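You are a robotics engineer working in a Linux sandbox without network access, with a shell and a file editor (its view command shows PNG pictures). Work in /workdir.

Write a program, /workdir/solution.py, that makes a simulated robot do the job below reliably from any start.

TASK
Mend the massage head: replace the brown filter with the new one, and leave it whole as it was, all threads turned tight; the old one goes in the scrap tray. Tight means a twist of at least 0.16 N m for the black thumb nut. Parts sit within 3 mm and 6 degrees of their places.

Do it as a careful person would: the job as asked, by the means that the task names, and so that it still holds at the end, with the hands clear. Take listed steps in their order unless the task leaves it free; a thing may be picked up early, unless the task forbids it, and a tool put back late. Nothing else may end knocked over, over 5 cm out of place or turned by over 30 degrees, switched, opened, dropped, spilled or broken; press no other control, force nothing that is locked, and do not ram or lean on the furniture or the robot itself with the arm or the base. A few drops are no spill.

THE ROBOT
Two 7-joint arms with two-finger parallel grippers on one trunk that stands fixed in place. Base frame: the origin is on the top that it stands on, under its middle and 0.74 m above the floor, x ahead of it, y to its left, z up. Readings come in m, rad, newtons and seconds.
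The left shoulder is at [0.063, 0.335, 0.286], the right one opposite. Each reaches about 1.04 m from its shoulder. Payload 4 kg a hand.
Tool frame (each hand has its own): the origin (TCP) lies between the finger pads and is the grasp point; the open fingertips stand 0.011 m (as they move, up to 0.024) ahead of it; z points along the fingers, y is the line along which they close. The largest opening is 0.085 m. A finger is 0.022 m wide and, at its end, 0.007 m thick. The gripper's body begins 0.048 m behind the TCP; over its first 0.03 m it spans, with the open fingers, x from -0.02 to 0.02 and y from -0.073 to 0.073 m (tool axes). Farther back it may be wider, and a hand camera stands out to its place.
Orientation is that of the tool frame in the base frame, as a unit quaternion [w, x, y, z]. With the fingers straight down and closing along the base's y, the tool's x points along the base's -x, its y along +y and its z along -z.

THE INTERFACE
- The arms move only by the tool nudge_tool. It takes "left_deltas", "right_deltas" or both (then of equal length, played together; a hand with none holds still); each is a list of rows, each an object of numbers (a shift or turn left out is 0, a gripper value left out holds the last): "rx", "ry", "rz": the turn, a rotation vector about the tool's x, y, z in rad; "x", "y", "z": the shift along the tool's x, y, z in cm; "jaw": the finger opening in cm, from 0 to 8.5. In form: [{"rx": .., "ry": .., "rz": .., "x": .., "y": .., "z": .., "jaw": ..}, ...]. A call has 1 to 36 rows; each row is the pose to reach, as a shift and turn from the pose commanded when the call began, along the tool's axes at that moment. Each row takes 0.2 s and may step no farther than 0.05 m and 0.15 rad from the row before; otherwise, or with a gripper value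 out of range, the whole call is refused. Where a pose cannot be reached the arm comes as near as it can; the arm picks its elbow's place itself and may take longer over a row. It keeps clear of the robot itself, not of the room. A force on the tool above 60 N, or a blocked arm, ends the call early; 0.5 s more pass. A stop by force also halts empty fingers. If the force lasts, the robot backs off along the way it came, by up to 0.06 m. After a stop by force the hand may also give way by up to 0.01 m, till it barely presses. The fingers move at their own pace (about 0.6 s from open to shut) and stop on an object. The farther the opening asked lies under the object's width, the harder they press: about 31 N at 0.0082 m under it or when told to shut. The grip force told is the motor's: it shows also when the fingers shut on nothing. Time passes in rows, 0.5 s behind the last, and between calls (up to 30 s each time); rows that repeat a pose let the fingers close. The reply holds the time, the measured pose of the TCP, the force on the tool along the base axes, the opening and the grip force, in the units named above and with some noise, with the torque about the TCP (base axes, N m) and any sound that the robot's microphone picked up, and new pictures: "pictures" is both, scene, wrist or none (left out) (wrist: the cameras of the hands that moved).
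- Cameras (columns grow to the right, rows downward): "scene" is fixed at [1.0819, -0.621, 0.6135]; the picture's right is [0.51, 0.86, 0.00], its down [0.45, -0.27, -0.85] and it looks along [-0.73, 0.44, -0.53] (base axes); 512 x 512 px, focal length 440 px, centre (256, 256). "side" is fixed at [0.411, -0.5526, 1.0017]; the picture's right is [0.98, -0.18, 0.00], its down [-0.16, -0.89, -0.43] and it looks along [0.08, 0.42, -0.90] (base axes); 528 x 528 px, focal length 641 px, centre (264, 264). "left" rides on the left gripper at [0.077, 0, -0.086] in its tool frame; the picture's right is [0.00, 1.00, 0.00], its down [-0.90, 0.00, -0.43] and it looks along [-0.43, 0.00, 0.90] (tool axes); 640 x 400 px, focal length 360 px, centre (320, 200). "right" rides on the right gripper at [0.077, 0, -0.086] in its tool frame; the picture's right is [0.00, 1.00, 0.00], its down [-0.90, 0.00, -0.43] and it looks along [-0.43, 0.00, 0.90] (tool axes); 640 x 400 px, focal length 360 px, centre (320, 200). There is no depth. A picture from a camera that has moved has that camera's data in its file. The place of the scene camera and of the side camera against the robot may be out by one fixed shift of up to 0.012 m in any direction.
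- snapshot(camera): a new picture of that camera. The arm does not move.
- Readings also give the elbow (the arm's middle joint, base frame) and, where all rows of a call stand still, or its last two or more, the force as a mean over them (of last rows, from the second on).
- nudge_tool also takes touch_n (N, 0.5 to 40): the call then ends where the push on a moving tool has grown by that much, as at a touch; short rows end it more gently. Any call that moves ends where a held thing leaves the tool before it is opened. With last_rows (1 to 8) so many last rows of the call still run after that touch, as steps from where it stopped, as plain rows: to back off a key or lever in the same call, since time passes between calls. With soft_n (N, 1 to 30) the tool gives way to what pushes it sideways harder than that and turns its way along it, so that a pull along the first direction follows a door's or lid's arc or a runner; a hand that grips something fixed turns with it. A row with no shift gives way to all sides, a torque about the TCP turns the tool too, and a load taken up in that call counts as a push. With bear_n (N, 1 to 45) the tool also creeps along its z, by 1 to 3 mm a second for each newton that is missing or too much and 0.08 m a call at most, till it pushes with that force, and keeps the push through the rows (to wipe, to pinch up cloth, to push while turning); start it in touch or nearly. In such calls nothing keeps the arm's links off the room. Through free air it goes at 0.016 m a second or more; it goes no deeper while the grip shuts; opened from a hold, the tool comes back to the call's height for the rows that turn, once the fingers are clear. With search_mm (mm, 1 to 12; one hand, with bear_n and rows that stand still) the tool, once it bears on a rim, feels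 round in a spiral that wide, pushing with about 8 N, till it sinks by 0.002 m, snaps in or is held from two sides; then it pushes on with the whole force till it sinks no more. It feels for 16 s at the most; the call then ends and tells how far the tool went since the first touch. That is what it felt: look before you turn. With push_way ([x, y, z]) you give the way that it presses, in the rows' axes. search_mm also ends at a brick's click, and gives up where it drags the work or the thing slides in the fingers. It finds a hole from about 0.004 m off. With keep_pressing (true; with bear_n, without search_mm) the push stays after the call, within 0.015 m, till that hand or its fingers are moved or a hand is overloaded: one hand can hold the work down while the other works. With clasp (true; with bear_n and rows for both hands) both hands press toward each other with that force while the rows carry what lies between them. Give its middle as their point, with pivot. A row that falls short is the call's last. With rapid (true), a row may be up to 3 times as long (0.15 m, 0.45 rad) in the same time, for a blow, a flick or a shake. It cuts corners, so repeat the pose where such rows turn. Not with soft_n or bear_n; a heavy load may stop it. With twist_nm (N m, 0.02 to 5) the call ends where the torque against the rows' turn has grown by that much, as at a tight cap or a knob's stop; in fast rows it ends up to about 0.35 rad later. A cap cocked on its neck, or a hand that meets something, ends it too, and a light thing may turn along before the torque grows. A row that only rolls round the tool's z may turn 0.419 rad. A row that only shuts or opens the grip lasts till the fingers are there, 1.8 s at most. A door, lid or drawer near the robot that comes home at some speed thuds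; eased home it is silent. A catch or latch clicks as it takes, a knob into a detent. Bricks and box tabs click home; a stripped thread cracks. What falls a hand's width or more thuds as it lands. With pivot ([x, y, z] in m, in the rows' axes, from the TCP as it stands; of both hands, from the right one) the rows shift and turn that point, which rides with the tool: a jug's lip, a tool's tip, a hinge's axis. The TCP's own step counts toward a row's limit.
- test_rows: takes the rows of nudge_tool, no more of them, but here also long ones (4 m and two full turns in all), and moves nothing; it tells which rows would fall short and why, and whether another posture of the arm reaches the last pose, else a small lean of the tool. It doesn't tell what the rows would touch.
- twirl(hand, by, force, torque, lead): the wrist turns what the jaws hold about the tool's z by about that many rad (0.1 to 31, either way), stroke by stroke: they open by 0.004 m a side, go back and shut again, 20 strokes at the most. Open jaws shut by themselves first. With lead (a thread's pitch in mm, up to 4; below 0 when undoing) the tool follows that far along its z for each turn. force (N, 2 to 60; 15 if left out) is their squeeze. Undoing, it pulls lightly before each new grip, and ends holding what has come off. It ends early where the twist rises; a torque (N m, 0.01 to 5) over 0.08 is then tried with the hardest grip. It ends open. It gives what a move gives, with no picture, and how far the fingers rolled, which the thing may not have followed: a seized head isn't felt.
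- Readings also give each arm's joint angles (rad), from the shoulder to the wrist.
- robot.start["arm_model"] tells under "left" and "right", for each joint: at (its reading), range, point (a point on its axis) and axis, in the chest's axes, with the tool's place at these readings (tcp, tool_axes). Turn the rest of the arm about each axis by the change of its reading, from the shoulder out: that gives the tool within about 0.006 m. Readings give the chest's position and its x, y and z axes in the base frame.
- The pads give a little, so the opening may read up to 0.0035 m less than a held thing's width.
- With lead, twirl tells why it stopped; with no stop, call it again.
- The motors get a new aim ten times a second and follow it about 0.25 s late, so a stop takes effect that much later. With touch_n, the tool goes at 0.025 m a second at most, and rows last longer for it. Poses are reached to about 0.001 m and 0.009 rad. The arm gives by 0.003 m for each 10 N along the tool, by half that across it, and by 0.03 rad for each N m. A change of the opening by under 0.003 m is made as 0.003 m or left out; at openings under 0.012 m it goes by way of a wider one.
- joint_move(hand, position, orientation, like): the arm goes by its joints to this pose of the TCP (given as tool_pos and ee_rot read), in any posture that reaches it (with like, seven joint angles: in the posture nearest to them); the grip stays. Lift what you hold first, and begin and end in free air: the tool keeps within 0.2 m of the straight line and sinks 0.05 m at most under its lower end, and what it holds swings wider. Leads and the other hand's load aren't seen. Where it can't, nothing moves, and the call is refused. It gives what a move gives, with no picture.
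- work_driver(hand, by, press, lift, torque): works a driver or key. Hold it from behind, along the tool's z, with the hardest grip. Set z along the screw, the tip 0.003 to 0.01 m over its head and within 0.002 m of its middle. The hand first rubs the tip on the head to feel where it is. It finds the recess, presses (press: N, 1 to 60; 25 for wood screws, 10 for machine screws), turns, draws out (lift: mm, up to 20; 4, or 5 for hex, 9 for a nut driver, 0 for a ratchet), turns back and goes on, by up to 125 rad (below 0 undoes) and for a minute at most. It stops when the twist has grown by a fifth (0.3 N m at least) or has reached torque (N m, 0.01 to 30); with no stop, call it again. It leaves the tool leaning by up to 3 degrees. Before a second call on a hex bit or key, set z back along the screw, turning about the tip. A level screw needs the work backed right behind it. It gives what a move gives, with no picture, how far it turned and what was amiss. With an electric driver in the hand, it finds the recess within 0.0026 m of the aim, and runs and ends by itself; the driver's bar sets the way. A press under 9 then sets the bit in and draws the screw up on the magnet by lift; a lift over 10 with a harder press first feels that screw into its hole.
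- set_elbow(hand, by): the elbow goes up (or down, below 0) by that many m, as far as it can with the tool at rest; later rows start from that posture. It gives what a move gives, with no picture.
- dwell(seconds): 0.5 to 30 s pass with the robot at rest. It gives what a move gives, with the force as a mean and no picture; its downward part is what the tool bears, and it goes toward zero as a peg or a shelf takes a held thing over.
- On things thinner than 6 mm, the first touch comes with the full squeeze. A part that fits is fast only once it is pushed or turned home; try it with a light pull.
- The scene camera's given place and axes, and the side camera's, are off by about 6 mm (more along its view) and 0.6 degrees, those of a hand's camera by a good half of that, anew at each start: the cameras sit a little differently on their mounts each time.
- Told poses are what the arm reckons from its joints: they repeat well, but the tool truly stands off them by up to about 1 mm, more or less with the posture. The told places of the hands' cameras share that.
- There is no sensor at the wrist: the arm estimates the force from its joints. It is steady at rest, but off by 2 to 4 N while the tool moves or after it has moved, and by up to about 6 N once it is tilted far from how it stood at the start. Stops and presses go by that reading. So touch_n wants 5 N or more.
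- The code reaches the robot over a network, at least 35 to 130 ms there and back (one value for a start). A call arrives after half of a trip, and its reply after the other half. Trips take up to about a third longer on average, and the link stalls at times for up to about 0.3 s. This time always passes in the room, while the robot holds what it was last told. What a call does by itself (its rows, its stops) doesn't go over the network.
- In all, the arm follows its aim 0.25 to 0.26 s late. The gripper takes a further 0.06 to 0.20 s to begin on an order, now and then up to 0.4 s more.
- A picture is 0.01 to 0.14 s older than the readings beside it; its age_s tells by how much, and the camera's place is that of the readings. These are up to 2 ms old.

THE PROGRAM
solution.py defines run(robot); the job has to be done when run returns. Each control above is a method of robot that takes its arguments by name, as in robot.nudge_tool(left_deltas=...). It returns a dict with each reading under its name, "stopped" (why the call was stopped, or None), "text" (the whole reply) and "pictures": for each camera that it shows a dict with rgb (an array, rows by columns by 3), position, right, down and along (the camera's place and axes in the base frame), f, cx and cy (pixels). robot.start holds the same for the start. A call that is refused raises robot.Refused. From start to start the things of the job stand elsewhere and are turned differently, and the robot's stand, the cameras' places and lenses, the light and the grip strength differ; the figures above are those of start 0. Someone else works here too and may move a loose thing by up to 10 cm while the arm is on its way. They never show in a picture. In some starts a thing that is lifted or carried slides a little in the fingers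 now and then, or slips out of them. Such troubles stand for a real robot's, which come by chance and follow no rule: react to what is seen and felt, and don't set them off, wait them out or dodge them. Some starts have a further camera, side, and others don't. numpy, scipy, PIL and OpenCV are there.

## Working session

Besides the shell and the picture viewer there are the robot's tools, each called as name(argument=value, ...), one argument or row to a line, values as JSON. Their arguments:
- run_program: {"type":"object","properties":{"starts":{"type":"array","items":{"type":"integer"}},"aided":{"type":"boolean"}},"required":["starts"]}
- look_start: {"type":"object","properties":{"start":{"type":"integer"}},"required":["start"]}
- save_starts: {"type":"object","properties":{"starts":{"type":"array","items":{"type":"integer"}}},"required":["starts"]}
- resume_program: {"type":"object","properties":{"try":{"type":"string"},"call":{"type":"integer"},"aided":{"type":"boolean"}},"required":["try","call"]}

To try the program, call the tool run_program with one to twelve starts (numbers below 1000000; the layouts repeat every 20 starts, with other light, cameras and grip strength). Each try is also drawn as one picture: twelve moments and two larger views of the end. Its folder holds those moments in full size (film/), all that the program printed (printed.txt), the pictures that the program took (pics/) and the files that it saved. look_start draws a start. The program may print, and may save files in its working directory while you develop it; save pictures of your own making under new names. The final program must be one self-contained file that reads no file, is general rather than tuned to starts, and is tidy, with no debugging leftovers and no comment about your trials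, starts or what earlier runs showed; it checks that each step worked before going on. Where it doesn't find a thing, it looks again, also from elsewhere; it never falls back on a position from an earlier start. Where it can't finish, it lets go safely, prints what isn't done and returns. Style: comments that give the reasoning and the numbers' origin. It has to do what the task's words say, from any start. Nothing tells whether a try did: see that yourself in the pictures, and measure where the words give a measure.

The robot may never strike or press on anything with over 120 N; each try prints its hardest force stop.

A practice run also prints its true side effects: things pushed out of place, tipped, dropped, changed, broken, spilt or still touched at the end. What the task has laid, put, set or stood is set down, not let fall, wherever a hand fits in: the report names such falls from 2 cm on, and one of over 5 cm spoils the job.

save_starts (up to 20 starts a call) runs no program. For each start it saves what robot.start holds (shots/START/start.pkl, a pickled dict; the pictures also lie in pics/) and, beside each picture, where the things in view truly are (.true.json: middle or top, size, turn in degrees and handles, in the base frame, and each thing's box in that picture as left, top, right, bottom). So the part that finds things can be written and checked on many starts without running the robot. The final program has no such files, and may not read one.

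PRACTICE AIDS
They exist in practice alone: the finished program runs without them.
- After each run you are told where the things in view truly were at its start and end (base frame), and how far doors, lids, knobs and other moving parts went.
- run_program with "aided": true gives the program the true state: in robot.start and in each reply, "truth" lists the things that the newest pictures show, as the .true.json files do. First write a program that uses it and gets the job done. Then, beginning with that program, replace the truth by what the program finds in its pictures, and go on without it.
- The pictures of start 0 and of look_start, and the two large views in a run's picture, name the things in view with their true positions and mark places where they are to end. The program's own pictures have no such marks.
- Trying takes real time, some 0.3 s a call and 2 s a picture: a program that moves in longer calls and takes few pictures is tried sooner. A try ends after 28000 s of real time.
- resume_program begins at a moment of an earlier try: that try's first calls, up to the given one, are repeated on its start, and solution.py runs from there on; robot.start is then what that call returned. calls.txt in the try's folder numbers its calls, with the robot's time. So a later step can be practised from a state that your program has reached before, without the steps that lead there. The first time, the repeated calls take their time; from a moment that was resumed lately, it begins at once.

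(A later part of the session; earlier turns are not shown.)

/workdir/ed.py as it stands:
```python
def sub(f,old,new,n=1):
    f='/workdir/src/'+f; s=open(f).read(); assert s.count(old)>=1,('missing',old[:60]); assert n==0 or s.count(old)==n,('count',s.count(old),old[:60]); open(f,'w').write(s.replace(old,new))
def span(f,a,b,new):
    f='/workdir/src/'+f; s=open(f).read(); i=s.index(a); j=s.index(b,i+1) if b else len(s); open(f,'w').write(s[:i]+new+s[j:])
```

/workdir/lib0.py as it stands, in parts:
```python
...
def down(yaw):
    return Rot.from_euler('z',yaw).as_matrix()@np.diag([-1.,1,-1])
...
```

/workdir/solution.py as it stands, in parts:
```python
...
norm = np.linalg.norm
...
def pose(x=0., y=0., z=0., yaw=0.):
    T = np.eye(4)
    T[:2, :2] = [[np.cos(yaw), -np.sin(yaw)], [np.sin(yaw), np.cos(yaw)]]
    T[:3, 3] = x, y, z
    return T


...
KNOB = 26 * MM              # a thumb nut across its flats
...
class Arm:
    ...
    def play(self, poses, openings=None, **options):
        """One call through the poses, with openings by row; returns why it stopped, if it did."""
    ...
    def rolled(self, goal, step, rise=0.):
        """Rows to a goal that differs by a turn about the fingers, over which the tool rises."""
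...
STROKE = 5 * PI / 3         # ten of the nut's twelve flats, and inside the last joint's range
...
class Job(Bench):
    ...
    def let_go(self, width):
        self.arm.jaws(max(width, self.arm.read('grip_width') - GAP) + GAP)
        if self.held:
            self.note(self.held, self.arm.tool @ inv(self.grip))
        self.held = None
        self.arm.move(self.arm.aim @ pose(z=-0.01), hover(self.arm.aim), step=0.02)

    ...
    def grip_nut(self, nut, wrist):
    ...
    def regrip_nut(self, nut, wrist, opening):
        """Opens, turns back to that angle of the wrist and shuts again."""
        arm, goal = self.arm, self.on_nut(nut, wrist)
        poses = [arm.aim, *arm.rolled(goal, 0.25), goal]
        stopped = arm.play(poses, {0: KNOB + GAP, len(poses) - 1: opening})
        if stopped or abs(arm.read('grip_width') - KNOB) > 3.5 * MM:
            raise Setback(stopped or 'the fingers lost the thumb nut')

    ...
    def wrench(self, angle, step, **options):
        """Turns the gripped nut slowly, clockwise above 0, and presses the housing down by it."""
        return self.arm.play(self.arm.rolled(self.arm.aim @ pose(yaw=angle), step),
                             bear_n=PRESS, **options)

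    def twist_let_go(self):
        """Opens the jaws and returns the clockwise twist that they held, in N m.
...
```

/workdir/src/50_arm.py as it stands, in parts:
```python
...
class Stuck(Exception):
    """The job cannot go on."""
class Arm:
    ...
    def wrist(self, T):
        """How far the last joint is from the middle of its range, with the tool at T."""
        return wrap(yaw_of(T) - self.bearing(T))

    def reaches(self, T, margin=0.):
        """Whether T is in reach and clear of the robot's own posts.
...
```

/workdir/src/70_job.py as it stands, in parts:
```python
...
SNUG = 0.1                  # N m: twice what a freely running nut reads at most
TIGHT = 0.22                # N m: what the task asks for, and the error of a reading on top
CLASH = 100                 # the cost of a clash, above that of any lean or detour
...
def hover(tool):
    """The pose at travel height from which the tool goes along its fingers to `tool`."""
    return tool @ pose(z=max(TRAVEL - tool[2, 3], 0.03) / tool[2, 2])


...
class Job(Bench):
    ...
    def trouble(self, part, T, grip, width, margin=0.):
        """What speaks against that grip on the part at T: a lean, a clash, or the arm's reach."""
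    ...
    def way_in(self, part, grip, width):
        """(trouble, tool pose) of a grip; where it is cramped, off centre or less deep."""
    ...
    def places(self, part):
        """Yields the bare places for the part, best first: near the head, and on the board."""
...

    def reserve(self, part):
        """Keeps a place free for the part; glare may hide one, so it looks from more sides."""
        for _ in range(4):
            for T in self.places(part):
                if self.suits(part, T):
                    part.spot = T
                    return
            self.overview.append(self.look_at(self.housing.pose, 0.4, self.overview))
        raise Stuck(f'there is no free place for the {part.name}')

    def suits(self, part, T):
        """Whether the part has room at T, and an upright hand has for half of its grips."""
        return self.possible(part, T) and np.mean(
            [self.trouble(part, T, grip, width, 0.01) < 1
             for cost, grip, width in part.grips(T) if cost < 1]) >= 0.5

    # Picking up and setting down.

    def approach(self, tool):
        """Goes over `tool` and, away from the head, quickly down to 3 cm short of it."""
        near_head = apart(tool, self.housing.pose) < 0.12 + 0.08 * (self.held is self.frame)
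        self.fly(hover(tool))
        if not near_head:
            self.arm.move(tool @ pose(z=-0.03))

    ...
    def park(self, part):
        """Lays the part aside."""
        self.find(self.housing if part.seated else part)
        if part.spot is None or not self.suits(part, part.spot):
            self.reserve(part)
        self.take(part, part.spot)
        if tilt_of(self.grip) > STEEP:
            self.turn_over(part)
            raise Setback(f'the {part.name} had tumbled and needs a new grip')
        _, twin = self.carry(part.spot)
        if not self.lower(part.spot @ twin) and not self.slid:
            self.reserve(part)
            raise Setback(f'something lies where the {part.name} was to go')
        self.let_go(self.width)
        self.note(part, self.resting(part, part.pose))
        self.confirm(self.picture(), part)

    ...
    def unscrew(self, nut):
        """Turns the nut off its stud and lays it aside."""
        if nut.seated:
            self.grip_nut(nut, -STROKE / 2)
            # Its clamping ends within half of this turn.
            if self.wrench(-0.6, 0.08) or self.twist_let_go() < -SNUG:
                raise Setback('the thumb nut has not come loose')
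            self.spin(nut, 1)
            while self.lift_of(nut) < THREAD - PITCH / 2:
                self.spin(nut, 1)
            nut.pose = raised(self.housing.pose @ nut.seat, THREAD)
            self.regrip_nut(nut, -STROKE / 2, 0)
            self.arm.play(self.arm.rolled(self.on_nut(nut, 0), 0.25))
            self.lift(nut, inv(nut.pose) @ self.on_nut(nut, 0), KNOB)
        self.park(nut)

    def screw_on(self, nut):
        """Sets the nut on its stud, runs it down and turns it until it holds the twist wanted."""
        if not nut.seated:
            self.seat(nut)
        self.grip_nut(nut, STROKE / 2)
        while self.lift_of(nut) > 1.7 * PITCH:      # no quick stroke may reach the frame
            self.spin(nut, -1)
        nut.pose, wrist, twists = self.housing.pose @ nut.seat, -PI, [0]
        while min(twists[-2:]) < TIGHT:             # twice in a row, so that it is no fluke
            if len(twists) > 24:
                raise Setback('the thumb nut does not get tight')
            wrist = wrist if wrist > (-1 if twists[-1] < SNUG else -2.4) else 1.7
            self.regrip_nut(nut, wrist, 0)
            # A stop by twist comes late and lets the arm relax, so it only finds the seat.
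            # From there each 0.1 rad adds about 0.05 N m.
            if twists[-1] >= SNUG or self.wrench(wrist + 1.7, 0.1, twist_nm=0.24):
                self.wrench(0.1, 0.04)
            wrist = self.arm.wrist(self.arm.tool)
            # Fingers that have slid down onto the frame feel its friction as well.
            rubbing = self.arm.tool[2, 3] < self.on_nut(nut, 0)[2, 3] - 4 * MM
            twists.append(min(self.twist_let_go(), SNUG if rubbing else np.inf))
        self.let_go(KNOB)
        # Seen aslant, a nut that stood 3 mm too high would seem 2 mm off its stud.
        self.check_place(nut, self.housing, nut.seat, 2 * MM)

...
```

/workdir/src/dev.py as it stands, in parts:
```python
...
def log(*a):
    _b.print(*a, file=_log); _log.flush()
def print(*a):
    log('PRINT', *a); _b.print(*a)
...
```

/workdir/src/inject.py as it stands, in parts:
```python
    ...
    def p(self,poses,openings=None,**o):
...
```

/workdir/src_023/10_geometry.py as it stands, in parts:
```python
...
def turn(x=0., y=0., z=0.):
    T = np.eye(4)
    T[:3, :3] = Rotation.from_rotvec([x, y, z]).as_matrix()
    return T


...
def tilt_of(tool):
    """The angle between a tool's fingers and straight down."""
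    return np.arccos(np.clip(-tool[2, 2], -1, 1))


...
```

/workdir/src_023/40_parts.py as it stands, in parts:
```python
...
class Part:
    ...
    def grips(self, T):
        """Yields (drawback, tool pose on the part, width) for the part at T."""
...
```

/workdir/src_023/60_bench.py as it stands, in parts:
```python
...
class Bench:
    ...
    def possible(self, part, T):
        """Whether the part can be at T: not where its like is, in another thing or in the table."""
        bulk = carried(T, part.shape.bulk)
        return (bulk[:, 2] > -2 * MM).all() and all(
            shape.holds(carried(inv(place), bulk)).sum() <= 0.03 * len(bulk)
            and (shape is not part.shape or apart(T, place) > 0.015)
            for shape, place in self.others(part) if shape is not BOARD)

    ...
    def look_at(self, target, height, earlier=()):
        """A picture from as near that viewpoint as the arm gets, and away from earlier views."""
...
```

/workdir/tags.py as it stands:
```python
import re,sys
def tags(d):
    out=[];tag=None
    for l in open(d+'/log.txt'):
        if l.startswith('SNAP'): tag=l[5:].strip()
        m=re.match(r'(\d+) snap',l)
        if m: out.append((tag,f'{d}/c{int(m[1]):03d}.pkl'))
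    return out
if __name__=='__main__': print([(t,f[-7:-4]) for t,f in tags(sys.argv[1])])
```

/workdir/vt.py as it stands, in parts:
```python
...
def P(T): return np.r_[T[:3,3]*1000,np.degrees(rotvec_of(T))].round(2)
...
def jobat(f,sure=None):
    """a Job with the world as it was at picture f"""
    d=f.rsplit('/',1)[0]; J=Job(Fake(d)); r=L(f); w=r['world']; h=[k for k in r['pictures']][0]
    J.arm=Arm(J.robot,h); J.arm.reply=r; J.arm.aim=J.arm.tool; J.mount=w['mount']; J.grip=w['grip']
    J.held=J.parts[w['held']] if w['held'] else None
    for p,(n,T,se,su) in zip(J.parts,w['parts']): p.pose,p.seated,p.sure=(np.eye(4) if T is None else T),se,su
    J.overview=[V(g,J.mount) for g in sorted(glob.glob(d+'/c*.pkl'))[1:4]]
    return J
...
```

```bash
cd /workdir && cat > src/cyc.py <<'E'

def _cyc():
    def tr(self,nut):
        t=self.arm.reply['truth']; h=[x for x in t if 'massage' in x['name'] and 'centre' in x][0]
        n=min((x for x in t if 'nut' in x['name'] and 'centre' in x),key=lambda x:norm(nut.pose[:2,3]-x['centre'][:2]))
        return np.r_[np.array(h['centre'][:2])*1000,h['yaw'],n['yaw']-h['yaw']]
    def cycles(self):
        rng=np.random.default_rng(1)
        for nut in self.nuts:
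            for k in range(12):
                self.grip_nut(nut,-STROKE/2+rng.uniform(0,.5)*(k>0))
                a=tr(self,nut); mode=k%2; arm=self.arm
                st=self.wrench(-0.6,0.08) if mode else arm.play(arm.rolled(arm.aim@pose(yaw=-0.6),0.08))
                b=tr(self,nut); tw=self.twist_let_go()
                log('CYC',k,mode,a[3],*(b-a).round(),round(tw,2),st)
                self.regrip_nut(nut,-STROKE/2+1.5,0)
                for _ in range(3):
                    d=np.radians((tr(self,nut)[3]+90)%360-90)
                    if d>0.02: self.wrench(d,0.08)
                self.twist_let_go(); self.let_go(KNOB)
    Job.steps=lambda self:[('p',self.survey),('c',cycles,self)]
_cyc()
E
cat src/[1-7]0_*.py src/dev.py src/cyc.py > solution.py && python3 -m py_compile solution.py && echo ok
```

```text
ok
```

run_program(
  starts=[64,76,80,86,72,91],
  aided=true,
)

```text
start 64: the program ran to its end; ended at 658 s after 368 calls; force stops 0; side effects: none; picture: runs/032_start64/film.png
truly, at the start (base frame, m): massage head middle [0.261, -0.099, 0.043], turned 83.0 degrees; new filter middle [0.172, -0.337, 0.019], turned 91.0 degrees; green roller middle [0.271, -0.125, 0.055], turned 83.0 degrees; green roller middle [0.277, -0.077, 0.055], turned 83.0 degrees; grey sealing frame middle [0.274, -0.101, 0.069], turned 83.0 degrees; black thumb nut middle [0.265, -0.17, 0.075], turned 83.0 degrees; black thumb nut middle [0.283, -0.032, 0.075], turned 83.0 degrees; brown filter middle [0.274, -0.101, 0.027], turned 83.0 degrees; scrap tray top [0.195, 0.09, 0.012], turned 90.0 degrees; service board middle [0.24, -0.1, 0.004], turned 90.0 degrees
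truly, at the end (base frame, m): massage head middle [0.258, -0.109, 0.043], turned 77.0 degrees; new filter middle [0.172, -0.339, 0.019], turned 90.0 degrees; green roller middle [0.264, -0.135, 0.054], turned 77.0 degrees; green roller middle [0.275, -0.088, 0.054], turned 77.0 degrees; grey sealing frame middle [0.27, -0.112, 0.069], turned 78.0 degrees; black thumb nut middle [0.255, -0.18, 0.075], turned 83.0 degrees; black thumb nut middle [0.286, -0.043, 0.075], turned 78.0 degrees; brown filter middle [0.271, -0.11, 0.027], turned 77.0 degrees; scrap tray top [0.195, 0.088, 0.012], turned 90.0 degrees; service board middle [0.24, -0.102, 0.004], turned 90.0 degrees; scrap tray middle [0.195, 0.088, 0.019], turned 90.0 degrees
Done: the new filter is in, both nuts are tight and the old filter is in the tray.

start 76: the program ran to its end; ended at 893 s after 520 calls; force stops 0; side effects: none; picture: runs/032_start76/film.png
truly, at the start (base frame, m): massage head middle [0.51, -0.235, 0.043], turned -9.0 degrees; new filter middle [0.359, -0.228, 0.019], turned -52.0 degrees; green roller middle [0.485, -0.244, 0.055], turned -9.0 degrees; green roller middle [0.532, -0.251, 0.055], turned -9.0 degrees; grey sealing frame middle [0.508, -0.248, 0.069], turned -9.0 degrees; black thumb nut middle [0.439, -0.237, 0.075], turned -9.0 degrees; black thumb nut middle [0.578, -0.258, 0.075], turned -9.0 degrees; brown filter middle [0.508, -0.248, 0.027], turned -9.0 degrees; scrap tray top [0.717, -0.175, 0.012], turned 4.0 degrees; service board middle [0.531, -0.234, 0.004], turned 4.0 degrees; service leaflet middle [0.529, 0.268, 0.133], turned 6.0 degrees; scrap tray middle [0.717, -0.175, 0.019], turned 4.0 degrees
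truly, at the end (base frame, m): massage head middle [0.521, -0.229, 0.043], turned -15.0 degrees; new filter middle [0.36, -0.227, 0.019], turned -52.0 degrees; green roller middle [0.495, -0.234, 0.054], turned -15.0 degrees; green roller middle [0.542, -0.248, 0.054], turned -15.0 degrees; grey sealing frame middle [0.518, -0.241, 0.069], turned -15.0 degrees; black thumb nut middle [0.45, -0.224, 0.075], turned -15.0 degrees; black thumb nut middle [0.586, -0.259, 0.076], turned -16.0 degrees; brown filter middle [0.517, -0.241, 0.027], turned -15.0 degrees; scrap tray top [0.718, -0.175, 0.012], turned 4.0 degrees; service board middle [0.532, -0.234, 0.004], turned 4.0 degrees; service leaflet middle [0.529, 0.268, 0.133], turned 6.0 degrees; scrap tray middle [0.718, -0.175, 0.019], turned 4.0 degrees
Setback: the rows must be a list of 1 to 36 entries.
Setback: the rows must be a list of 1 to 36 entries.
Setback: the rows must be a list of 1 to 36 entries.
Done: the new filter is in, both nuts are tight and the old filter is in the tray.

start 80: the program ran to its end; ended at 760 s after 452 calls; force stops 0; side effects: none; picture: runs/032_start80/film.png
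truly, at the start (base frame, m): massage head middle [0.393, -0.223, 0.043], turned 8.0 degrees; new filter middle [0.224, -0.153, 0.019], turned 23.0 degrees; green roller middle [0.371, -0.239, 0.055], turned 8.0 degrees; green roller middle [0.419, -0.232, 0.055], turned 8.0 degrees; grey sealing frame middle [0.395, -0.236, 0.069], turned 8.0 degrees; black thumb nut middle [0.326, -0.246, 0.075], turned 8.0 degrees; black thumb nut middle [0.464, -0.226, 0.075], turned 8.0 degrees; brown filter middle [0.395, -0.236, 0.027], turned 8.0 degrees; scrap tray top [0.631, -0.162, 0.012], turned -1.0 degrees; service board middle [0.44, -0.204, 0.004], turned -1.0 degrees; scrap tray middle [0.631, -0.162, 0.019], turned -1.0 degrees; service leaflet middle [0.445, 0.284, 0.133], turned -1.0 degrees
truly, at the end (base frame, m): massage head middle [0.397, -0.229, 0.043], turned 2.0 degrees; new filter middle [0.225, -0.152, 0.019], turned 23.0 degrees; green roller middle [0.374, -0.241, 0.054], turned 2.0 degrees; green roller middle [0.421, -0.243, 0.054], turned 2.0 degrees; grey sealing frame middle [0.398, -0.242, 0.069], turned 2.0 degrees; black thumb nut middle [0.328, -0.244, 0.075], turned 2.0 degrees; black thumb nut middle [0.467, -0.24, 0.075], turned 2.0 degrees; brown filter middle [0.398, -0.242, 0.027], turned 3.0 degrees; scrap tray top [0.632, -0.161, 0.012], turned -1.0 degrees; service board middle [0.442, -0.203, 0.004], turned -1.0 degrees; scrap tray middle [0.632, -0.161, 0.019], turned -1.0 degrees; service leaflet middle [0.445, 0.284, 0.133], turned -1.0 degrees
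Setback: the arm fell short.
Done: the new filter is in, both nuts are tight and the old filter is in the tray.

start 86: the program ran to its end; ended at 593 s after 356 calls; force stops 0; side effects: none; picture: runs/032_start86/film.png
truly, at the start (base frame, m): massage head middle [0.387, -0.208, 0.043], turned 11.0 degrees; new filter middle [0.142, -0.124, 0.019], turned 168.0 degrees; green roller middle [0.366, -0.225, 0.055], turned 11.0 degrees; green roller middle [0.413, -0.216, 0.055], turned 11.0 degrees; grey sealing frame middle [0.389, -0.221, 0.069], turned 11.0 degrees; black thumb nut middle [0.321, -0.234, 0.075], turned 11.0 degrees; black thumb nut middle [0.458, -0.207, 0.075], turned 11.0 degrees; brown filter middle [0.389, -0.221, 0.027], turned 11.0 degrees; scrap tray top [0.59, -0.145, 0.012], turned 0.0 degrees; scrap tray middle [0.59, -0.145, 0.019], turned 0.0 degrees; service leaflet middle [0.506, 0.256, 0.133], turned -1.0 degrees; service board middle [0.4, -0.19, 0.004], turned 0.0 degrees
truly, at the end (base frame, m): massage head middle [0.391, -0.211, 0.043], turned 9.0 degrees; new filter middle [0.143, -0.124, 0.019], turned 168.0 degrees; green roller middle [0.37, -0.229, 0.054], turned 9.0 degrees; green roller middle [0.417, -0.221, 0.054], turned 10.0 degrees; grey sealing frame middle [0.393, -0.225, 0.069], turned 9.0 degrees; black thumb nut middle [0.324, -0.236, 0.075], turned 11.0 degrees; black thumb nut middle [0.463, -0.213, 0.075], turned 10.0 degrees; brown filter middle [0.394, -0.224, 0.027], turned 9.0 degrees; scrap tray top [0.591, -0.145, 0.012], turned 0.0 degrees; service board middle [0.401, -0.19, 0.004], turned 0.0 degrees; scrap tray middle [0.591, -0.145, 0.019], turned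 0.0 degrees; service leaflet middle [0.506, 0.256, 0.133], turned -1.0 degrees
Done: the new filter is in, both nuts are tight and the old filter is in the tray.

start 72: the program ran to its end; ended at 624 s after 357 calls; force stops 0; side effects: none; picture: runs/032_start72/film.png
truly, at the start (base frame, m): massage head middle [0.421, -0.24, 0.043], turned -11.0 degrees; new filter middle [0.197, -0.168, 0.019], turned -76.0 degrees; green roller middle [0.395, -0.248, 0.055], turned -11.0 degrees; green roller middle [0.442, -0.257, 0.055], turned -11.0 degrees; grey sealing frame middle [0.419, -0.252, 0.069], turned -11.0 degrees; black thumb nut middle [0.35, -0.239, 0.075], turned -11.0 degrees; black thumb nut middle [0.487, -0.266, 0.075], turned -11.0 degrees; brown filter middle [0.419, -0.252, 0.027], turned -11.0 degrees; scrap tray top [0.632, -0.206, 0.012], turned -3.0 degrees; service leaflet middle [0.495, 0.283, 0.133], turned 5.0 degrees; scrap tray middle [0.632, -0.206, 0.019], turned -3.0 degrees; service board middle [0.44, -0.243, 0.004], turned -3.0 degrees
truly, at the end (base frame, m): massage head middle [0.427, -0.233, 0.043], turned -19.0 degrees; new filter middle [0.198, -0.167, 0.019], turned -76.0 degrees; green roller middle [0.401, -0.236, 0.054], turned -19.0 degrees; green roller middle [0.445, -0.254, 0.054], turned -19.0 degrees; grey sealing frame middle [0.422, -0.245, 0.069], turned -18.0 degrees; black thumb nut middle [0.357, -0.222, 0.075], turned -19.0 degrees; black thumb nut middle [0.489, -0.267, 0.075], turned -18.0 degrees; brown filter middle [0.422, -0.245, 0.027], turned -19.0 degrees; scrap tray top [0.633, -0.206, 0.012], turned -3.0 degrees; service board middle [0.441, -0.242, 0.004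], turned -3.0 degrees; service leaflet middle [0.495, 0.283, 0.133], turned 5.0 degrees; scrap tray middle [0.633, -0.206, 0.019], turned -3.0 degrees
Done: the new filter is in, both nuts are tight and the old filter is in the tray.

start 91: the program ran to its end; ended at 791 s after 476 calls; force stops 0; side effects: none; picture: runs/032_start91/film.png
truly, at the start (base frame, m): massage head middle [0.381, -0.237, 0.043], turned 2.0 degrees; new filter middle [0.163, -0.195, 0.019], turned 86.0 degrees; green roller middle [0.357, -0.251, 0.055], turned 2.0 degrees; green roller middle [0.405, -0.249, 0.055], turned 2.0 degrees; grey sealing frame middle [0.381, -0.25, 0.069], turned 2.0 degrees; black thumb nut middle [0.311, -0.253, 0.075], turned 2.0 degrees; black thumb nut middle [0.451, -0.247, 0.075], turned 2.0 degrees; brown filter middle [0.381, -0.25, 0.027], turned 2.0 degrees; scrap tray top [0.607, -0.16, 0.012], turned 2.0 degrees; service board middle [0.419, -0.213, 0.004], turned 2.0 degrees; scrap tray middle [0.607, -0.16, 0.019], turned 2.0 degrees; service leaflet middle [0.504, 0.264, 0.133], turned -5.0 degrees
truly, at the end (base frame, m): massage head middle [0.382, -0.238, 0.043], turned 0.0 degrees; new filter middle [0.164, -0.195, 0.019], turned 86.0 degrees; green roller middle [0.358, -0.252, 0.054], turned 1.0 degrees; green roller middle [0.406, -0.252, 0.054], turned 0.0 degrees; grey sealing frame middle [0.382, -0.251, 0.069], turned 0.0 degrees; black thumb nut middle [0.312, -0.251, 0.076], turned 1.0 degrees; black thumb nut middle [0.452, -0.251, 0.075], turned 0.0 degrees; brown filter middle [0.383, -0.251, 0.027], turned 0.0 degrees; scrap tray top [0.608, -0.159, 0.012], turned 2.0 degrees;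 service board middle [0.42, -0.212, 0.004], turned 2.0 degrees; scrap tray middle [0.608, -0.159, 0.019], turned 2.0 degrees; service leaflet middle [0.504, 0.264, 0.133], turned -5.0 degrees; card terminal middle [0.67, 0.61, 0.16], turned 90.0 degrees
Setback: the rows must be a list of 1 to 36 entries.
Setback: the rows must be a list of 1 to 36 entries.
Setback: the rows must be a list of 1 to 36 entries.
Setback: the rows must be a list of 1 to 36 entries.
Done: the new filter is in, both nuts are tight and the old filter is in the tray.
```

```bash
cd /workdir; for m in 0 1; do echo mode $m total $(cat runs/032*/log.txt | awk -v m=$m '$1=="CYC"&&$3==m' | wc -l); grep CYC runs/032*/log.txt | sed 's/runs.032_//; s/.log.txt:CYC//' | awk -v m=$m 'function A(x){return x<0?-x:x} $3==m && (A($5)>1||A($6)>1||A($7)>1||A($8-34)>4)' | cut -c1-120; done; grep -B4 "fell short" runs/032_start80/log.txt | grep -v "  T " | cut -c1-220
```

```text
mode 0 total 89
start72 10 0 0.0 -2.0 -1.0 0.0 64.0 -0.02 None
start76 0 0 159.0 0.0 0.0 0.0 -325.0 0.03 None
start91 0 0 163.0 0.0 0.0 0.0 -326.0 0.01 None
mode 1 total 83
start64 7 1 0.0 -1.0 -1.0 2.0 72.0 -0.41 None
start64 1 1 0.0 -1.0 0.0 -1.0 78.0 -0.04 None
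start64 11 1 0.0 -2.0 0.0 -2.0 40.0 -0.05 None
start72 11 1 0.0 2.0 2.0 -4.0 70.0 -0.05 None
start72 5 1 0.0 0.0 0.0 0.0 21.0 -0.04 None
start72 11 1 0.0 0.0 0.0 0.0 15.0 -0.04 None
start76 9 1 0.0 2.0 3.0 -2.0 125.0 -0.01 None
start80 3 1 0.0 0.0 -5.0 -4.0 70.0 -0.02 None
start80 11 1 0.0 0.0 -3.0 -2.0 95.0 -0.01 None
start86 5 1 0.0 0.0 0.0 0.0 71.0 0.03 None
start91 3 1 0.0 0.0 0.0 -1.0 58.0 -0.02 None
start91 9 1 0.0 0.0 1.0 0.0 56.0 -0.01 None
>> twist_let_go
113 220.3 nudge 1 p [0.322, -0.2477, 0.0937] F [-1.4, 2.6, -0.4] Mz 0.09 w 0.0384 0.0 J [0.3, 0.33, -0.0, 2.35, 0.01, 0.47, -1.69]
114 221.0 nudge 1 p [0.326, -0.2456, 0.0985] F [-1.0, -1.6, -0.5] Mz 0.13 w 0.0384 0.0 J [0.3, 0.32, -0.0, 2.33, 0.01, 0.5, -1.69]
PRINT Setback: the arm fell short.
```

```bash
cd /workdir && cat tw.py; ./py tw.py runs/024_start85 runs/024_start83 runs/024_start99 | cut -c1-200
```

```text
"""dev: tightening table with the nut's true turn"""
import sys,re,numpy as np
for d in sys.argv[1:]:
    ls=open(d+'/log.txt').read().split('\n'); nuts={};head=None;p=None;on=False;out=[];k=0
    for l in ls:
        m=re.match(r'(\d+) [\d.]+ nudge (.*?) p \[(.*?)\] F \[(.*?)\] Mz (\S+) w (\S+) (\S+) J \[.*, (\S+)\](.*)',l)
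        if m:
            p=np.array(eval(m[3]))
            if on and (' 9' in m[2] or m[2]=='1' and out and ' 9' in out[-1][1]): out.append([m[1],m[2],'z%.1f'%(p[2]*1000),'F(%s)'%m[4].replace(' ',''),'M'+m[5],'j'+m[8],'S' if m[9].strip() else '',None])
        m=re.match(r'\s+T (black thumb nut|massage head) \((.*?)\) (\S+)',l)
        if m:
            c=np.array(eval(m[2]))
            if 'head' in m[1]: head=float(m[3])
            elif p is not None and np.hypot(*(c-p)[:2])<.01: nut=float(m[3]); nz=c[2]
        if out and (l.startswith('<< twist') or m or out[-1][-1] is None) and out[-1][0]!='=' and out[-1][0]!='#': out[-1][-1]='a%d'%((nut-head+180)%360-180)
        if l.startswith('>> screw_on'): on=True; out.append(['#','',''])
        if l.startswith('<< twist') and on: out.append(['=','%.2f\n'%float(l.split()[-1]),''])
    print(d); print(' '+' '.join(' '.join(x for x in o if x)+(' |' if o[0].isdigit() else '') for o in out))
runs/024_start85
 # 290 36 9 0.24 z94.3 F(1.1,2.9,9.9) M-0.03 j1.41 a-71 | 291 1 z94.2 F(2.6,1.1,1.0) M-0.04 j1.41 a-71 | = 0.01
 294 36 9 0.24 z93.4 F(3.3,0.1,1.8) M-0.23 j1.1 S a115 | 295 4 9 z93.3 F(-0.1,4.8,9.4) M0.35 j1.17 a111 | 296 1 z93.3 F(1.8,1.7,0.3) M0.08 j1.17 a111 | = 0.27
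 299 4 9 z93.8 F(1.8,-0.9,7.4) M0.01 j1.24 a110 | 300 1 z93.8 F(2.1,0.4,0.6) M-0.14 j1.24 a110 | = 0.15
 303 4 9 z93.9 F(2.3,0.0,7.0) M0.11 j1.32 a110 | 304 1 z93.9 F(2.7,0.5,2.0) M0.03 j1.32 a110 | = 0.08
 307 36 9 0.24 z93.4 F(1.0,0.0,3.8) M-0.1 j-1.38 S a113 | 308 4 9 z93.2 F(1.4,0.5,8.1) M0.13 j-1.3 a113 | 309 1 z93.2 F(2.2,-1.3,2.6) M-0.01 j-1.3 a113 | = 0.14
 312 4 9 z94.3 F(0.5,-0.2,8.2) M0.13 j-1.24 a111 | 313 1 z94.3 F(0.9,-0.9,1.6) M-0.11 j-1.24 a111 | = 0.24
 316 4 9 z94.3 F(0.2,1.9,8.2) M0.31 j-1.17 a107 | 317 1 z94.3 F(2.2,-0.4,1.9) M-0.03 j-1.16 a107 | = 0.34
 # 359 36 9 0.24 z95.6 F(2.0,3.9,9.1) M-0.03 j1.24 a-10 | 360 1 z95.5 F(1.6,0.8,1.0) M-0.05 j1.25 a-10 | = 0.02
 363 36 9 0.24 z93.1 F(0.5,-1.1,3.0) M-0.01 j0.9 S a178 | 364 4 9 z93.0 F(0.0,2.6,10.7) M0.24 j0.97 a173 | 365 1 z92.9 F(1.2,0.2,1.8) M0.01 j0.97 a173 | = 0.23
 368 4 9 z94.9 F(1.1,2.3,8.6) M0.3 j1.04 a168 | 369 1 z94.9 F(2.5,0.7,1.9) M-0.01 j1.04 a168 | = 0.31

runs/024_start83
 # 275 36 9 0.24 z93.4 F(-1.6,0.4,9.6) M0.04 j-1.46 a-65 | 276 1 z93.5 F(0.7,0.3,1.2) M0.03 j-1.46 a-65 | = 0.01
 279 36 9 0.24 z94.3 F(1.5,0.4,0.5) M-0.25 j-1.25 S a115 | 280 4 9 z94.2 F(-3.1,-1.8,10.5) M0.27 j-1.32 a110 | 281 1 z94.3 F(1.3,-1.3,-1.7) M0.01 j-1.32 a110 | = 0.26
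 284 4 9 z95.1 F(-2.5,-2.3,8.2) M0.31 j-1.4 a106 | 285 1 z95.1 F(0.3,-0.7,0.0) M-0.01 j-1.4 a106 | = 0.32
 # 331 35 9 0.24 z93.5 F(-0.7,-0.9,8.3) M-0.03 j-1.36 a-8 | 332 1 z93.5 F(0.5,-1.0,-0.9) M-0.06 j-1.36 a-8 | = 0.03
 335 35 9 0.24 z94.6 F(-0.7,-2.2,0.0) M-0.08 j1.22 S a-16 | 336 4 9 z94.6 F(-1.5,-1.7,10.9) M0.04 j1.14 a-22 | 337 1 z94.5 F(1.3,-0.4,-0.2) M0.02 j1.13 a-22 | = 0.02
 340 33 9 0.24 z94.0 F(1.6,-1.5,0.9) M-0.08 j-1.09 S a176 | 341 4 9 z94.0 F(-1.3,-1.1,7.8) M0.18 j-1.16 a171 | 342 1 z94.0 F(1.4,-0.2,-1.0) M-0.01 j-1.16 a171 | = 0.19
 345 4 9 z93.5 F(-1.1,-2.3,8.5) M0.17 j-1.23 a169 | 346 1 z93.5 F(0.0,-0.6,-0.1) M0.03 j-1.23 a169 | = 0.14
 349 4 9 z93.3 F(-1.0,-0.2,8.2) M0.15 j-1.31 a169 | 350 1 z93.4 F(1.4,0.0,0.7) M0.0 j-1.31 a169 | = 0.15
 353 4 9 z93.8 F(-0.9,-1.4,8.9) M0.08 j-1.38 a169 | 354 1 z93.9 F(0.7,-0.5,-0.8) M0.07 j-1.38 a169 | = 0.01
 357 35 9 0.24 z91.6 F(-0.8,-1.1,2.6) M-0.05 j0.95 S a166 | 358 4 9 z91.5 F(-2.1,-1.6,9.2) M0.4 j0.89 a162 | 359 1 z91.5 F(0.4,-0.3,-0.1) M0.04 j0.88 a162 | = 0.36
 362 4 9 z94.5 F(-2.7,-3.8,11.2) M0.27 j0.83 a159 | 363 1 z94.5 F(-0.8,-2.4,-0.2) M-0.12 j0.83 a159 | = 0.39

runs/024_start99
 # 326 36 9 0.24 z93.7 F(-2.6,-1.3,8.3) M0.05 j-1.38 a-11 | 327 1 z93.6 F(-0.3,-1.4,0.5) M-0.03 j-1.38 a-11 | = 0.08
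 330 36 9 0.24 z93.0 F(0.6,0.3,1.1) M-0.09 j-1.24 S a174 | 331 4 9 z92.9 F(-1.9,-1.4,7.9) M0.34 j-1.31 a170 | 332 1 z92.9 F(0.3,-0.5,0.4) M0.01 j-1.31 a170 | = 0.33
 335 4 9 z94.9 F(-0.2,-1.8,9.1) M0.31 j-1.37 a167 | 336 1 z94.8 F(0.2,-1.1,-0.3) M0.02 j-1.37 a167 | = 0.29
 # 391 36 9 0.24 z94.3 F(-0.3,-0.1,-0.3) M0.17 j0.72 S a103 | 392 4 9 z94.3 F(-2.2,0.0,9.3) M0.01 j0.64 a98 | 393 1 z94.3 F(0.9,0.3,-0.5) M-0.03 j0.64 a98 | = 0.04
 396 26 9 0.24 z92.8 F(-2.5,2.0,9.8) M0.15 j-1.24 a-41 | 397 1 z92.9 F(0.7,-0.2,0.6) M-0.03 j-1.24 a-41 | = 0.18
 400 4 9 z95.1 F(1.4,-2.0,8.3) M0.1 j-1.32 a-47 | 401 1 z95.0 F(1.2,-0.8,0.1) M0.03 j-1.32 a-47 | = 0.07
 404 36 9 0.24 z91.8 F(0.4,0.6,2.4) M-0.17 j-1.2 S a139 | 405 4 9 z91.7 F(-1.4,-0.7,8.0) M0.44 j-1.26 a135 | 406 1 z91.6 F(0.5,0.1,0.6) M0.11 j-1.26 a135 | = 0.33
 409 4 9 z95.2 F(-1.3,-1.9,9.0) M0.32 j-1.33 a132 | 410 1 z95.2 F(0.4,0.9,0.8) M0.04 j-1.33 a132 | = 0.28
```

```bash
cd /workdir && cat > tmp/e.py <<'E'
from ed import *
sub('70_job.py','''            # Its clamping ends within half of this turn.
            if self.wrench(-0.6, 0.08) or self.twist_let_go() < -SNUG:''','''            # Its clamping ends within half of this slow turn; under a press it could jump.
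            stopped = self.arm.play(self.arm.rolled(self.arm.aim @ pose(yaw=-0.6), 0.08))
            if stopped or self.twist_let_go() < -SNUG:''')
sub('70_job.py','''TIGHT = 0.22                # N m: what the task asks for, and the error of a reading on top''','''TIGHT = 1.5 * 0.16          # N m: what the task asks for, and the error of a reading on top''')
sub('70_job.py','twist_nm=0.24','twist_nm=TIGHT')
span('70_job.py','    def reserve(self, part):','    # Picking up and setting down.','''    def room(self, part, T):
        """The share of its grips in which an upright hand could set the part down at T."""
        return self.possible(part, T) and np.mean(
            [self.trouble(part, T, grip, width, 0.01) < 1
             for cost, grip, width in part.grips(T) if cost < 1])

    def reserve(self, part):
        """Keeps a place free for the part; failing that, asks for less and looks from elsewhere."""
        for wanted in (0.4, 0, 0, 0):
            part.spot = None
            part.spot = next((T for T in self.places(part) if self.room(part, T) > wanted), None)
            if part.spot is not None:
                return
            self.overview.append(self.look_at(self.housing.pose, 0.4, self.overview))
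        raise Stuck(f'there is no free place for the {part.name}')

''')
sub('70_job.py','''            part.spot = None
            part.spot = next((T for T in self.places(part) if self.room(part, T) > wanted), None)
            if part.spot is not None:
                return
''','''            for T in self.places(part):
                if self.room(part, T) > wanted:
                    part.spot = T
                    return
''')
sub('70_job.py','not self.suits(part, part.spot)','not self.room(part, part.spot)')
E
./py tmp/e.py; ./ll runs/031_start86 56 84 140 | sed -E 's/ Mz [-0-9.]+//; s/stopped in row [0-9]+ \(\w+ hand\): //; s/ F \[[^]]*\]//'; awk '/^56 /,/^84 /' runs/031_start86/log.txt | awk '/^[0-9]+ /{n=$1} /  T black/{printf "%s:%s; ", n, substr($0,index($0,"("))}' | tr -d ',' | sed 's/0\.//g'
```

```text
56 181.5 6 p [0.1975 -0.1428 0.1344] w 0.032 0.0 j7 -0.12
 FIT thumb nut [212.3 -172.4 21.4 -179.7 87.4] 0.87 moved [0 -0.4 0.2 -0 0.]
58 182.8 3 p [0.1975 -0.1429 0.1346] w 0.032 0.1 j7 -0.12
59 183.7 2 p [0.1998 -0.1696 0.0641] w 0.032 0.0 j7 -0.3
60 185.9 8 6 p [0.2016 -0.1793 0.0368] w 0.032 0.1 j7 -0.39
61 187.1 1 p [0.2017 -0.1791 0.037] w 0.0205 42.7 j7 -0.39
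62 188.0 2 p [0.2016 -0.1796 0.042] w 0.0205 42.6 j7 -0.37
63 189.2 3 p [0.2016 -0.1795 0.0564] w 0.0205 42.8 j7 -0.32
64 190.9 6 p [0.2017 -0.1793 0.161] w 0.0205 42.7 j7 0.04
>> turn_over thumb nut
>> lower
65 194.1 12 p [0.2816 -0.1849 0.1352] w 0.0205 43.4 j7 1.48
66 200.1 28 6 p [0.2817 -0.185 0.0337] w 0.0202 43.0 j7 1.02 touch
<< lower True
67 201.1 1 p [0.2817 -0.185 0.0336] w 0.032 0.1 j7 1.02
68 202.8 6 p [0.2808 -0.1848 0.1354] w 0.032 0.1 j7 1.48
PRINT Setback: the thumb nut had tumbled and needs a new grip.
>> unscrew thumb nut
>> park thumb nut
69 204.9 5 p [0.2334 -0.1466 0.2223] w 0.0853 0.1 j7 1.8
>> detect thumb nut
 FIT thumb nut [162.8 -119 5.3 75 0.] 0.41 moved [-1.8 3.3 -2.7 -0 0.]
 FIT thumb nut [275 -180.4 -11.1 -0 0.] 0.54 moved [1.1 2.7 -19.1 -0 0.]
 FIT thumb nut [176.8 -122.2 6 85 0.] 0.3 moved [16.9 -11.5 -2 0 0.]
 FIT thumb nut [313.2 -200.2 -1.3 10 0.] 0.4 moved [1.4 -2.4 -9.3 0 0.]
<< detect
>> examine thumb nut
71 207.2 5 p [0.2744 -0.1678 0.1423] w 0.0853 0.0 j7 1.18
73 210.8 14 p [0.2788 -0.1685 0.1423] w 0.0853 0.0 j7 -0.18
>> recognise thumb nut
 FIT thumb nut [263.7 -169.3 38 -120 0.] 0.38 moved [5.2 -11.7 0 -0 0.]
 FIT thumb nut [283.4 -169.6 38 -120 0.] 0.31 moved [-4.3 5.5 0 -0 0.]
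<< recognise 0.85 [278.7 -171.8 20.8 62.5 89.]
<< examine True [278.7 -171.8 20.8 62.5 89.] 0.02
>> take thumb nut
75 218.6 11 p [0.2824 -0.1825 0.1349] w 0.0317 0.1 j7 -1.16
 FIT thumb nut [278.8 -172 20.8 62.5 89.] 0.93 moved [-0 -0.2 0.1 0 0.]
77 219.9 3 p [0.2824 -0.1825 0.1349] w 0.0317 0.1 j7 -1.16
78 225.7 26 6 p [0.2815 -0.1843 0.035] w 0.0317 0.0 j7 -1.27
79 226.9 1 p [0.2814 -0.1843 0.035] w 0.0202 42.5 j7 -1.27
80 227.8 2 p [0.2811 -0.1847 0.0407] w 0.0202 42.6 j7 -1.27
81 229.0 3 p [0.2809 -0.1846 0.0551] w 0.0202 42.7 j7 -1.25
82 230.8 6 p [0.2816 -0.1842 0.1616] w 0.0202 42.5 j7 -1.13
>> turn_over thumb nut
>> lower
83 232.4 4 p [0.2783 -0.1824 0.1353] w 0.0202 42.7 j7 -1.19
84 238.6 28 6 p [0.2781 -0.1831 0.0347] w 0.0202 42.6 j7 -1.33 touch
<< lower True
61:(203 -172 021) -85.0 91; 62:(202 -172 026) -85.0 91; 63:(202 -172 04) -85.0 91; 64:(202 -172 145) -85.0 91; 65:(27 -179 123) 171.0 89; 66:(27 -179 022) 157.0 90; 67:(274 -181 021) 153.0 90; 79:(274 -181 021) 155.0 89; 80:(273 -181 027) 155.0 89; 81:(273 -181 041) 155.0 89; 82:(274 -181 147) 156.0 89; 83:(271 -178 121) 151.0 90; 
```

```bash
cd /workdir && cat > tmp/g.py <<'E'
from vt import *
for a in sys.argv[1:]:
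    r,n=a.split(':'); J=jobat(f'runs/{r}/c{int(n):03d}.pkl'); p=[n for n in J.nuts if abs(n.pose[2,2])<.5][0]
    J.reserve(p); print(a,P(p.pose),'axis',p.pose[:3,2].round(2),'spot',P(p.spot))
    o=[]
    for d,g,w in p.grips(p.pose):
        c,tool=J.way_in(p,g,w); o.append((d+c,d,c,w*1000,np.degrees(tilt_of(g)),np.degrees(tilt_of(tool)),J.arm.wrist(tool),J.arm.reaches(tool),J.arm.reaches(hover(tool))))
    o=[x for x in o if x[5]<52]
    for x in sorted(o)[:3]+sorted(o,key=lambda x:x[1])[:4]: print(np.array(x,float).round(1))
E
./py tmp/g.py 031_start86:57 031_start86:76 031_start84:64; ls runs/031_start84/c06*
```

```text
031_start86:57 [ 212.48 -171.91   21.45    0.26  -92.63    0.25] axis [-1.   -0.01 -0.05] spot [ 271.2  -179.09    8.      0.      0.    179.9 ]
[23.9 20.3  3.5 20.  90.  20.2 -2.4  1.   1. ]
[23.9 20.3  3.5 20.  90.  20.2  0.8  1.   1. ]
[25.6 20.3  5.3 20.  90.  30.1 -2.4  1.   1. ]
[ inf 10.   inf 26.  47.6 45.   2.2  0.   1. ]
[ inf 10.   inf 26.  47.6 45.  -0.9  0.   1. ]
[ inf 13.1  inf 26.  62.6 30.  -0.9  0.   0. ]
[ inf 13.1  inf 26.  62.6 30.   2.2  0.   0. ]
031_start86:76 [ 278.72 -171.81   20.79   48.11  -79.28   48.95] axis [-0.46 -0.89  0.02] spot [ 271.2  -179.09    8.      0.      0.     -0.1 ]
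[20.5 20.3  0.2 20.  90.   1.   2.1  1.   1. ]
[20.5 20.3  0.2 20.  90.   1.  -1.1  1.   1. ]
[22.1 20.3  1.8 20.  90.  10.   2.1  1.   1. ]
[ inf  9.2  inf 26.  44.  45.  -2.6  0.   0. ]
[ inf  9.2  inf 26.  44.  45.   0.5  0.   0. ]
[ inf 12.3  inf 26.  58.9 41.4  0.5  0.   0. ]
[119.6  12.3 107.2  26.   58.9  41.4  -2.6   1.    1. ]
runs/031_start84/c061.pkl
runs/031_start84/c063.pklTraceback (most recent call last):
  File "/workdir/tmp/g.py", line 3, in <module>
    r,n=a.split(':'); J=jobat(f'runs/{r}/c{int(n):03d}.pkl'); p=[n for n in J.nuts if abs(n.pose[2,2])<.5][0]
                        ~~~~~^^^^^^^^^^^^^^^^^^^^^^^^^^^^^^^
  File "/workdir/vt.py", line 56, in jobat
    d=f.rsplit('/',1)[0]; J=Job(Fake(d)); r=L(f); w=r['world']; h=[k for k in r['pictures']][0]
                                            ~^^^
  File "/workdir/vt.py", line 7, in L
    def L(f): return pickle.load(open(f,'rb'))
                                 ~~~~^^^^^^^^
FileNotFoundError: [Errno 2] No such file or directory: 'runs/031_start84/c064.pkl'
```

```bash
cd /workdir && f(){ awk -v a=$2 -v b=$3 '/^[0-9]+ /{n=$1} n>=a&&n<=b' runs/$1/log.txt | grep -v "snap\|FIT\|^>> \(rec\|det\|exa\|low\)\|^<< \(rec\|det\)" | grep -v "^      T [^b]\|T brown" | sed -E 's/ Mz [-0-9.]+//; s/stopped in row [0-9]+ \(\w+ hand\): the force.*/touch/; s/ F \[[^]]*\]//; s/,//g; s/ [0-9.]+ nudge//; s/left hand out of reach approached as far as the arm can: //; s/      T black thumb nut/  T/' | cut -c1-170; }; f 031_start87 70 103 | awk '!/^(8[2-9]) /'
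```

```text
71 3 p [0.1889 -0.2217 0.1352] w 0.0376 0.2 J [0.83 0.64 -0.54 1.85 0.14 0.28 0.44]
72 3 p [0.1795 -0.2631 0.0616] w 0.0376 0.1 J [0.97 0.81 -0.41 1.77 0.17 0.15 0.41]
73 8 6 p [0.1768 -0.278 0.0364] w 0.0376 0.0 J [1.01 0.88 -0.39 1.73 0.18 0.12 0.4]
74 1 p [0.1772 -0.2781 0.0361] w 0.0268 37.3 J [1.01 0.88 -0.39 1.73 0.18 0.12 0.4]
75 2 p [0.1769 -0.2779 0.0423] w 0.0268 36.9 J [1.01 0.87 -0.39 1.73 0.18 0.14 0.4]
  T (0.174 -0.294 0.027) 169.0 90
76 3 p [0.1767 -0.2779 0.0562] w 0.0268 36.9 J [1.0 0.84 -0.4 1.72 0.17 0.17 0.39]
  T (0.174 -0.294 0.041) 169.0 90
77 6 p [0.1764 -0.2772 0.1606] w 0.0268 36.1 J [0.95 0.67 -0.48 1.65 0.13 0.42 0.39]
  T (0.173 -0.293 0.145) 169.0 90
>> turn_over thumb nut
78 15 p [0.1911 -0.2102 0.135] w 0.0268 37.3 J [1.39 0.73 0.1 1.35 -0.08 1.07 -0.75]
  T (0.197 -0.213 0.114) -178.0 60
79 26 6 p [0.1905 -0.2099 0.0414] w 0.0268 37.5 J [1.39 0.87 0.11 1.43 -0.11 0.86 -0.72] touch
  T (0.197 -0.213 0.02) -178.0 60
<< lower True
80 1 p [0.1905 -0.2099 0.0413] w 0.0381 0.0 J [1.39 0.87 0.11 1.43 -0.11 0.86 -0.72]
  T (0.198 -0.213 0.02) -179.0 57
81 6 p [0.1907 -0.21 0.1351] w 0.0381 0.1 J [1.4 0.73 0.12 1.35 -0.09 1.07 -0.74]
PRINT Setback: the thumb nut had tumbled and needs a new grip.
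>> unscrew thumb nut
>> park thumb nut
<< examine True [ 205.5 -217.9   15.1  -28.9   59. ] 0.52
>> take thumb nut
90 3 p [0.1545 -0.1903 0.1352] w 0.0376 0.1 J [1.77 0.6 0.3 1.72 0.21 0.67 -1.18]
91 26 6 p [0.1861 -0.2073 0.0381] w 0.0376 0.1 J [1.69 0.8 0.29 1.72 0.2 0.45 -1.18]
92 1 p [0.186 -0.2075 0.0383] w 0.0268 36.7 J [1.69 0.8 0.29 1.72 0.2 0.45 -1.18]
  T (0.198 -0.214 0.02) -179.0 57
93 2 p [0.1858 -0.2072 0.0438] w 0.0268 36.8 J [1.69 0.79 0.29 1.72 0.2 0.46 -1.17]
  T (0.198 -0.214 0.026) -179.0 57
94 3 p [0.1857 -0.2079 0.0583] w 0.0268 36.7 J [1.69 0.76 0.29 1.71 0.2 0.49 -1.16]
  T (0.197 -0.214 0.04) -179.0 57
95 5 p [0.1858 -0.2068 0.1571] w 0.0268 36.5 J [1.68 0.59 0.27 1.63 0.2 0.74 -1.1]
  T (0.197 -0.213 0.139) -179.0 57
>> carry
96 13 p [0.2837 -0.2179 0.1353] w 0.0268 36.7 J [0.92 1.19 -0.03 0.6 -0.49 1.8 -0.88]
  T (0.274 -0.217 0.115) -166.0 3
<< slid False
98 3 p [0.2843 -0.2184 0.1352] w 0.0268 37.2 J [0.92 1.19 -0.03 0.59 -0.49 1.8 -0.89]
  T (0.275 -0.218 0.115) -166.0 3
99 33 6 p [0.2545 -0.2175 0.0961] w 0.0268 36.7 J [0.95 1.16 -0.04 0.79 -0.49 1.63 -0.84] touch
  T (0.245 -0.217 0.075) -165.0 2
100 21 6 p [0.2545 -0.2173 0.0961] w 0.0268 37.1 J [0.95 1.16 -0.04 0.79 -0.49 1.63 -0.84] touch
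  T (0.245 -0.217 0.076) -165.0 2
<< lower False
>> reserve thumb nut
<< spot [ 187.7 -161.3    8.   -93.     0. ]
PRINT Setback: something lies where the thumb nut was to go.
101 4 p [0.2548 -0.2164 0.134] w 0.0268 37.0 J [0.94 1.12 -0.04 0.76 -0.49 1.69 -0.87]
  T (0.245 -0.216 0.113) -165.0 2
>> unscrew thumb nut
>> park thumb nut
>> take thumb nut
>> carry
102 25 p [0.2298 -0.2059 0.134] w 0.0268 37.3 J [1.03 1.33 -0.41 0.32 -0.02 2.06 -0.71] row 5 (row 5: joint 6 at its end (1 is at the shoulder); short by 0.002 m and 0.05
  T (0.222 -0.201 0.114) 166.0 2
PRINT Setback: the arm fell short.
>> unscrew thumb nut
>> park thumb nut
>> take thumb nut
>> carry
103 21 p [0.2279 -0.2041 0.1348] w 0.0268 36.9 J [1.03 1.32 -0.41 0.34 -0.01 2.06 -0.69] row 2 (row 2: joint 6 at its end (1 is at the shoulder); short by 0.005 m and 0.1
  T (0.22 -0.199 0.114) 165.0 2
PRINT Setback: the arm fell short.
>> unscrew thumb nut
>> park thumb nut
>> take thumb nut
>> carry
```

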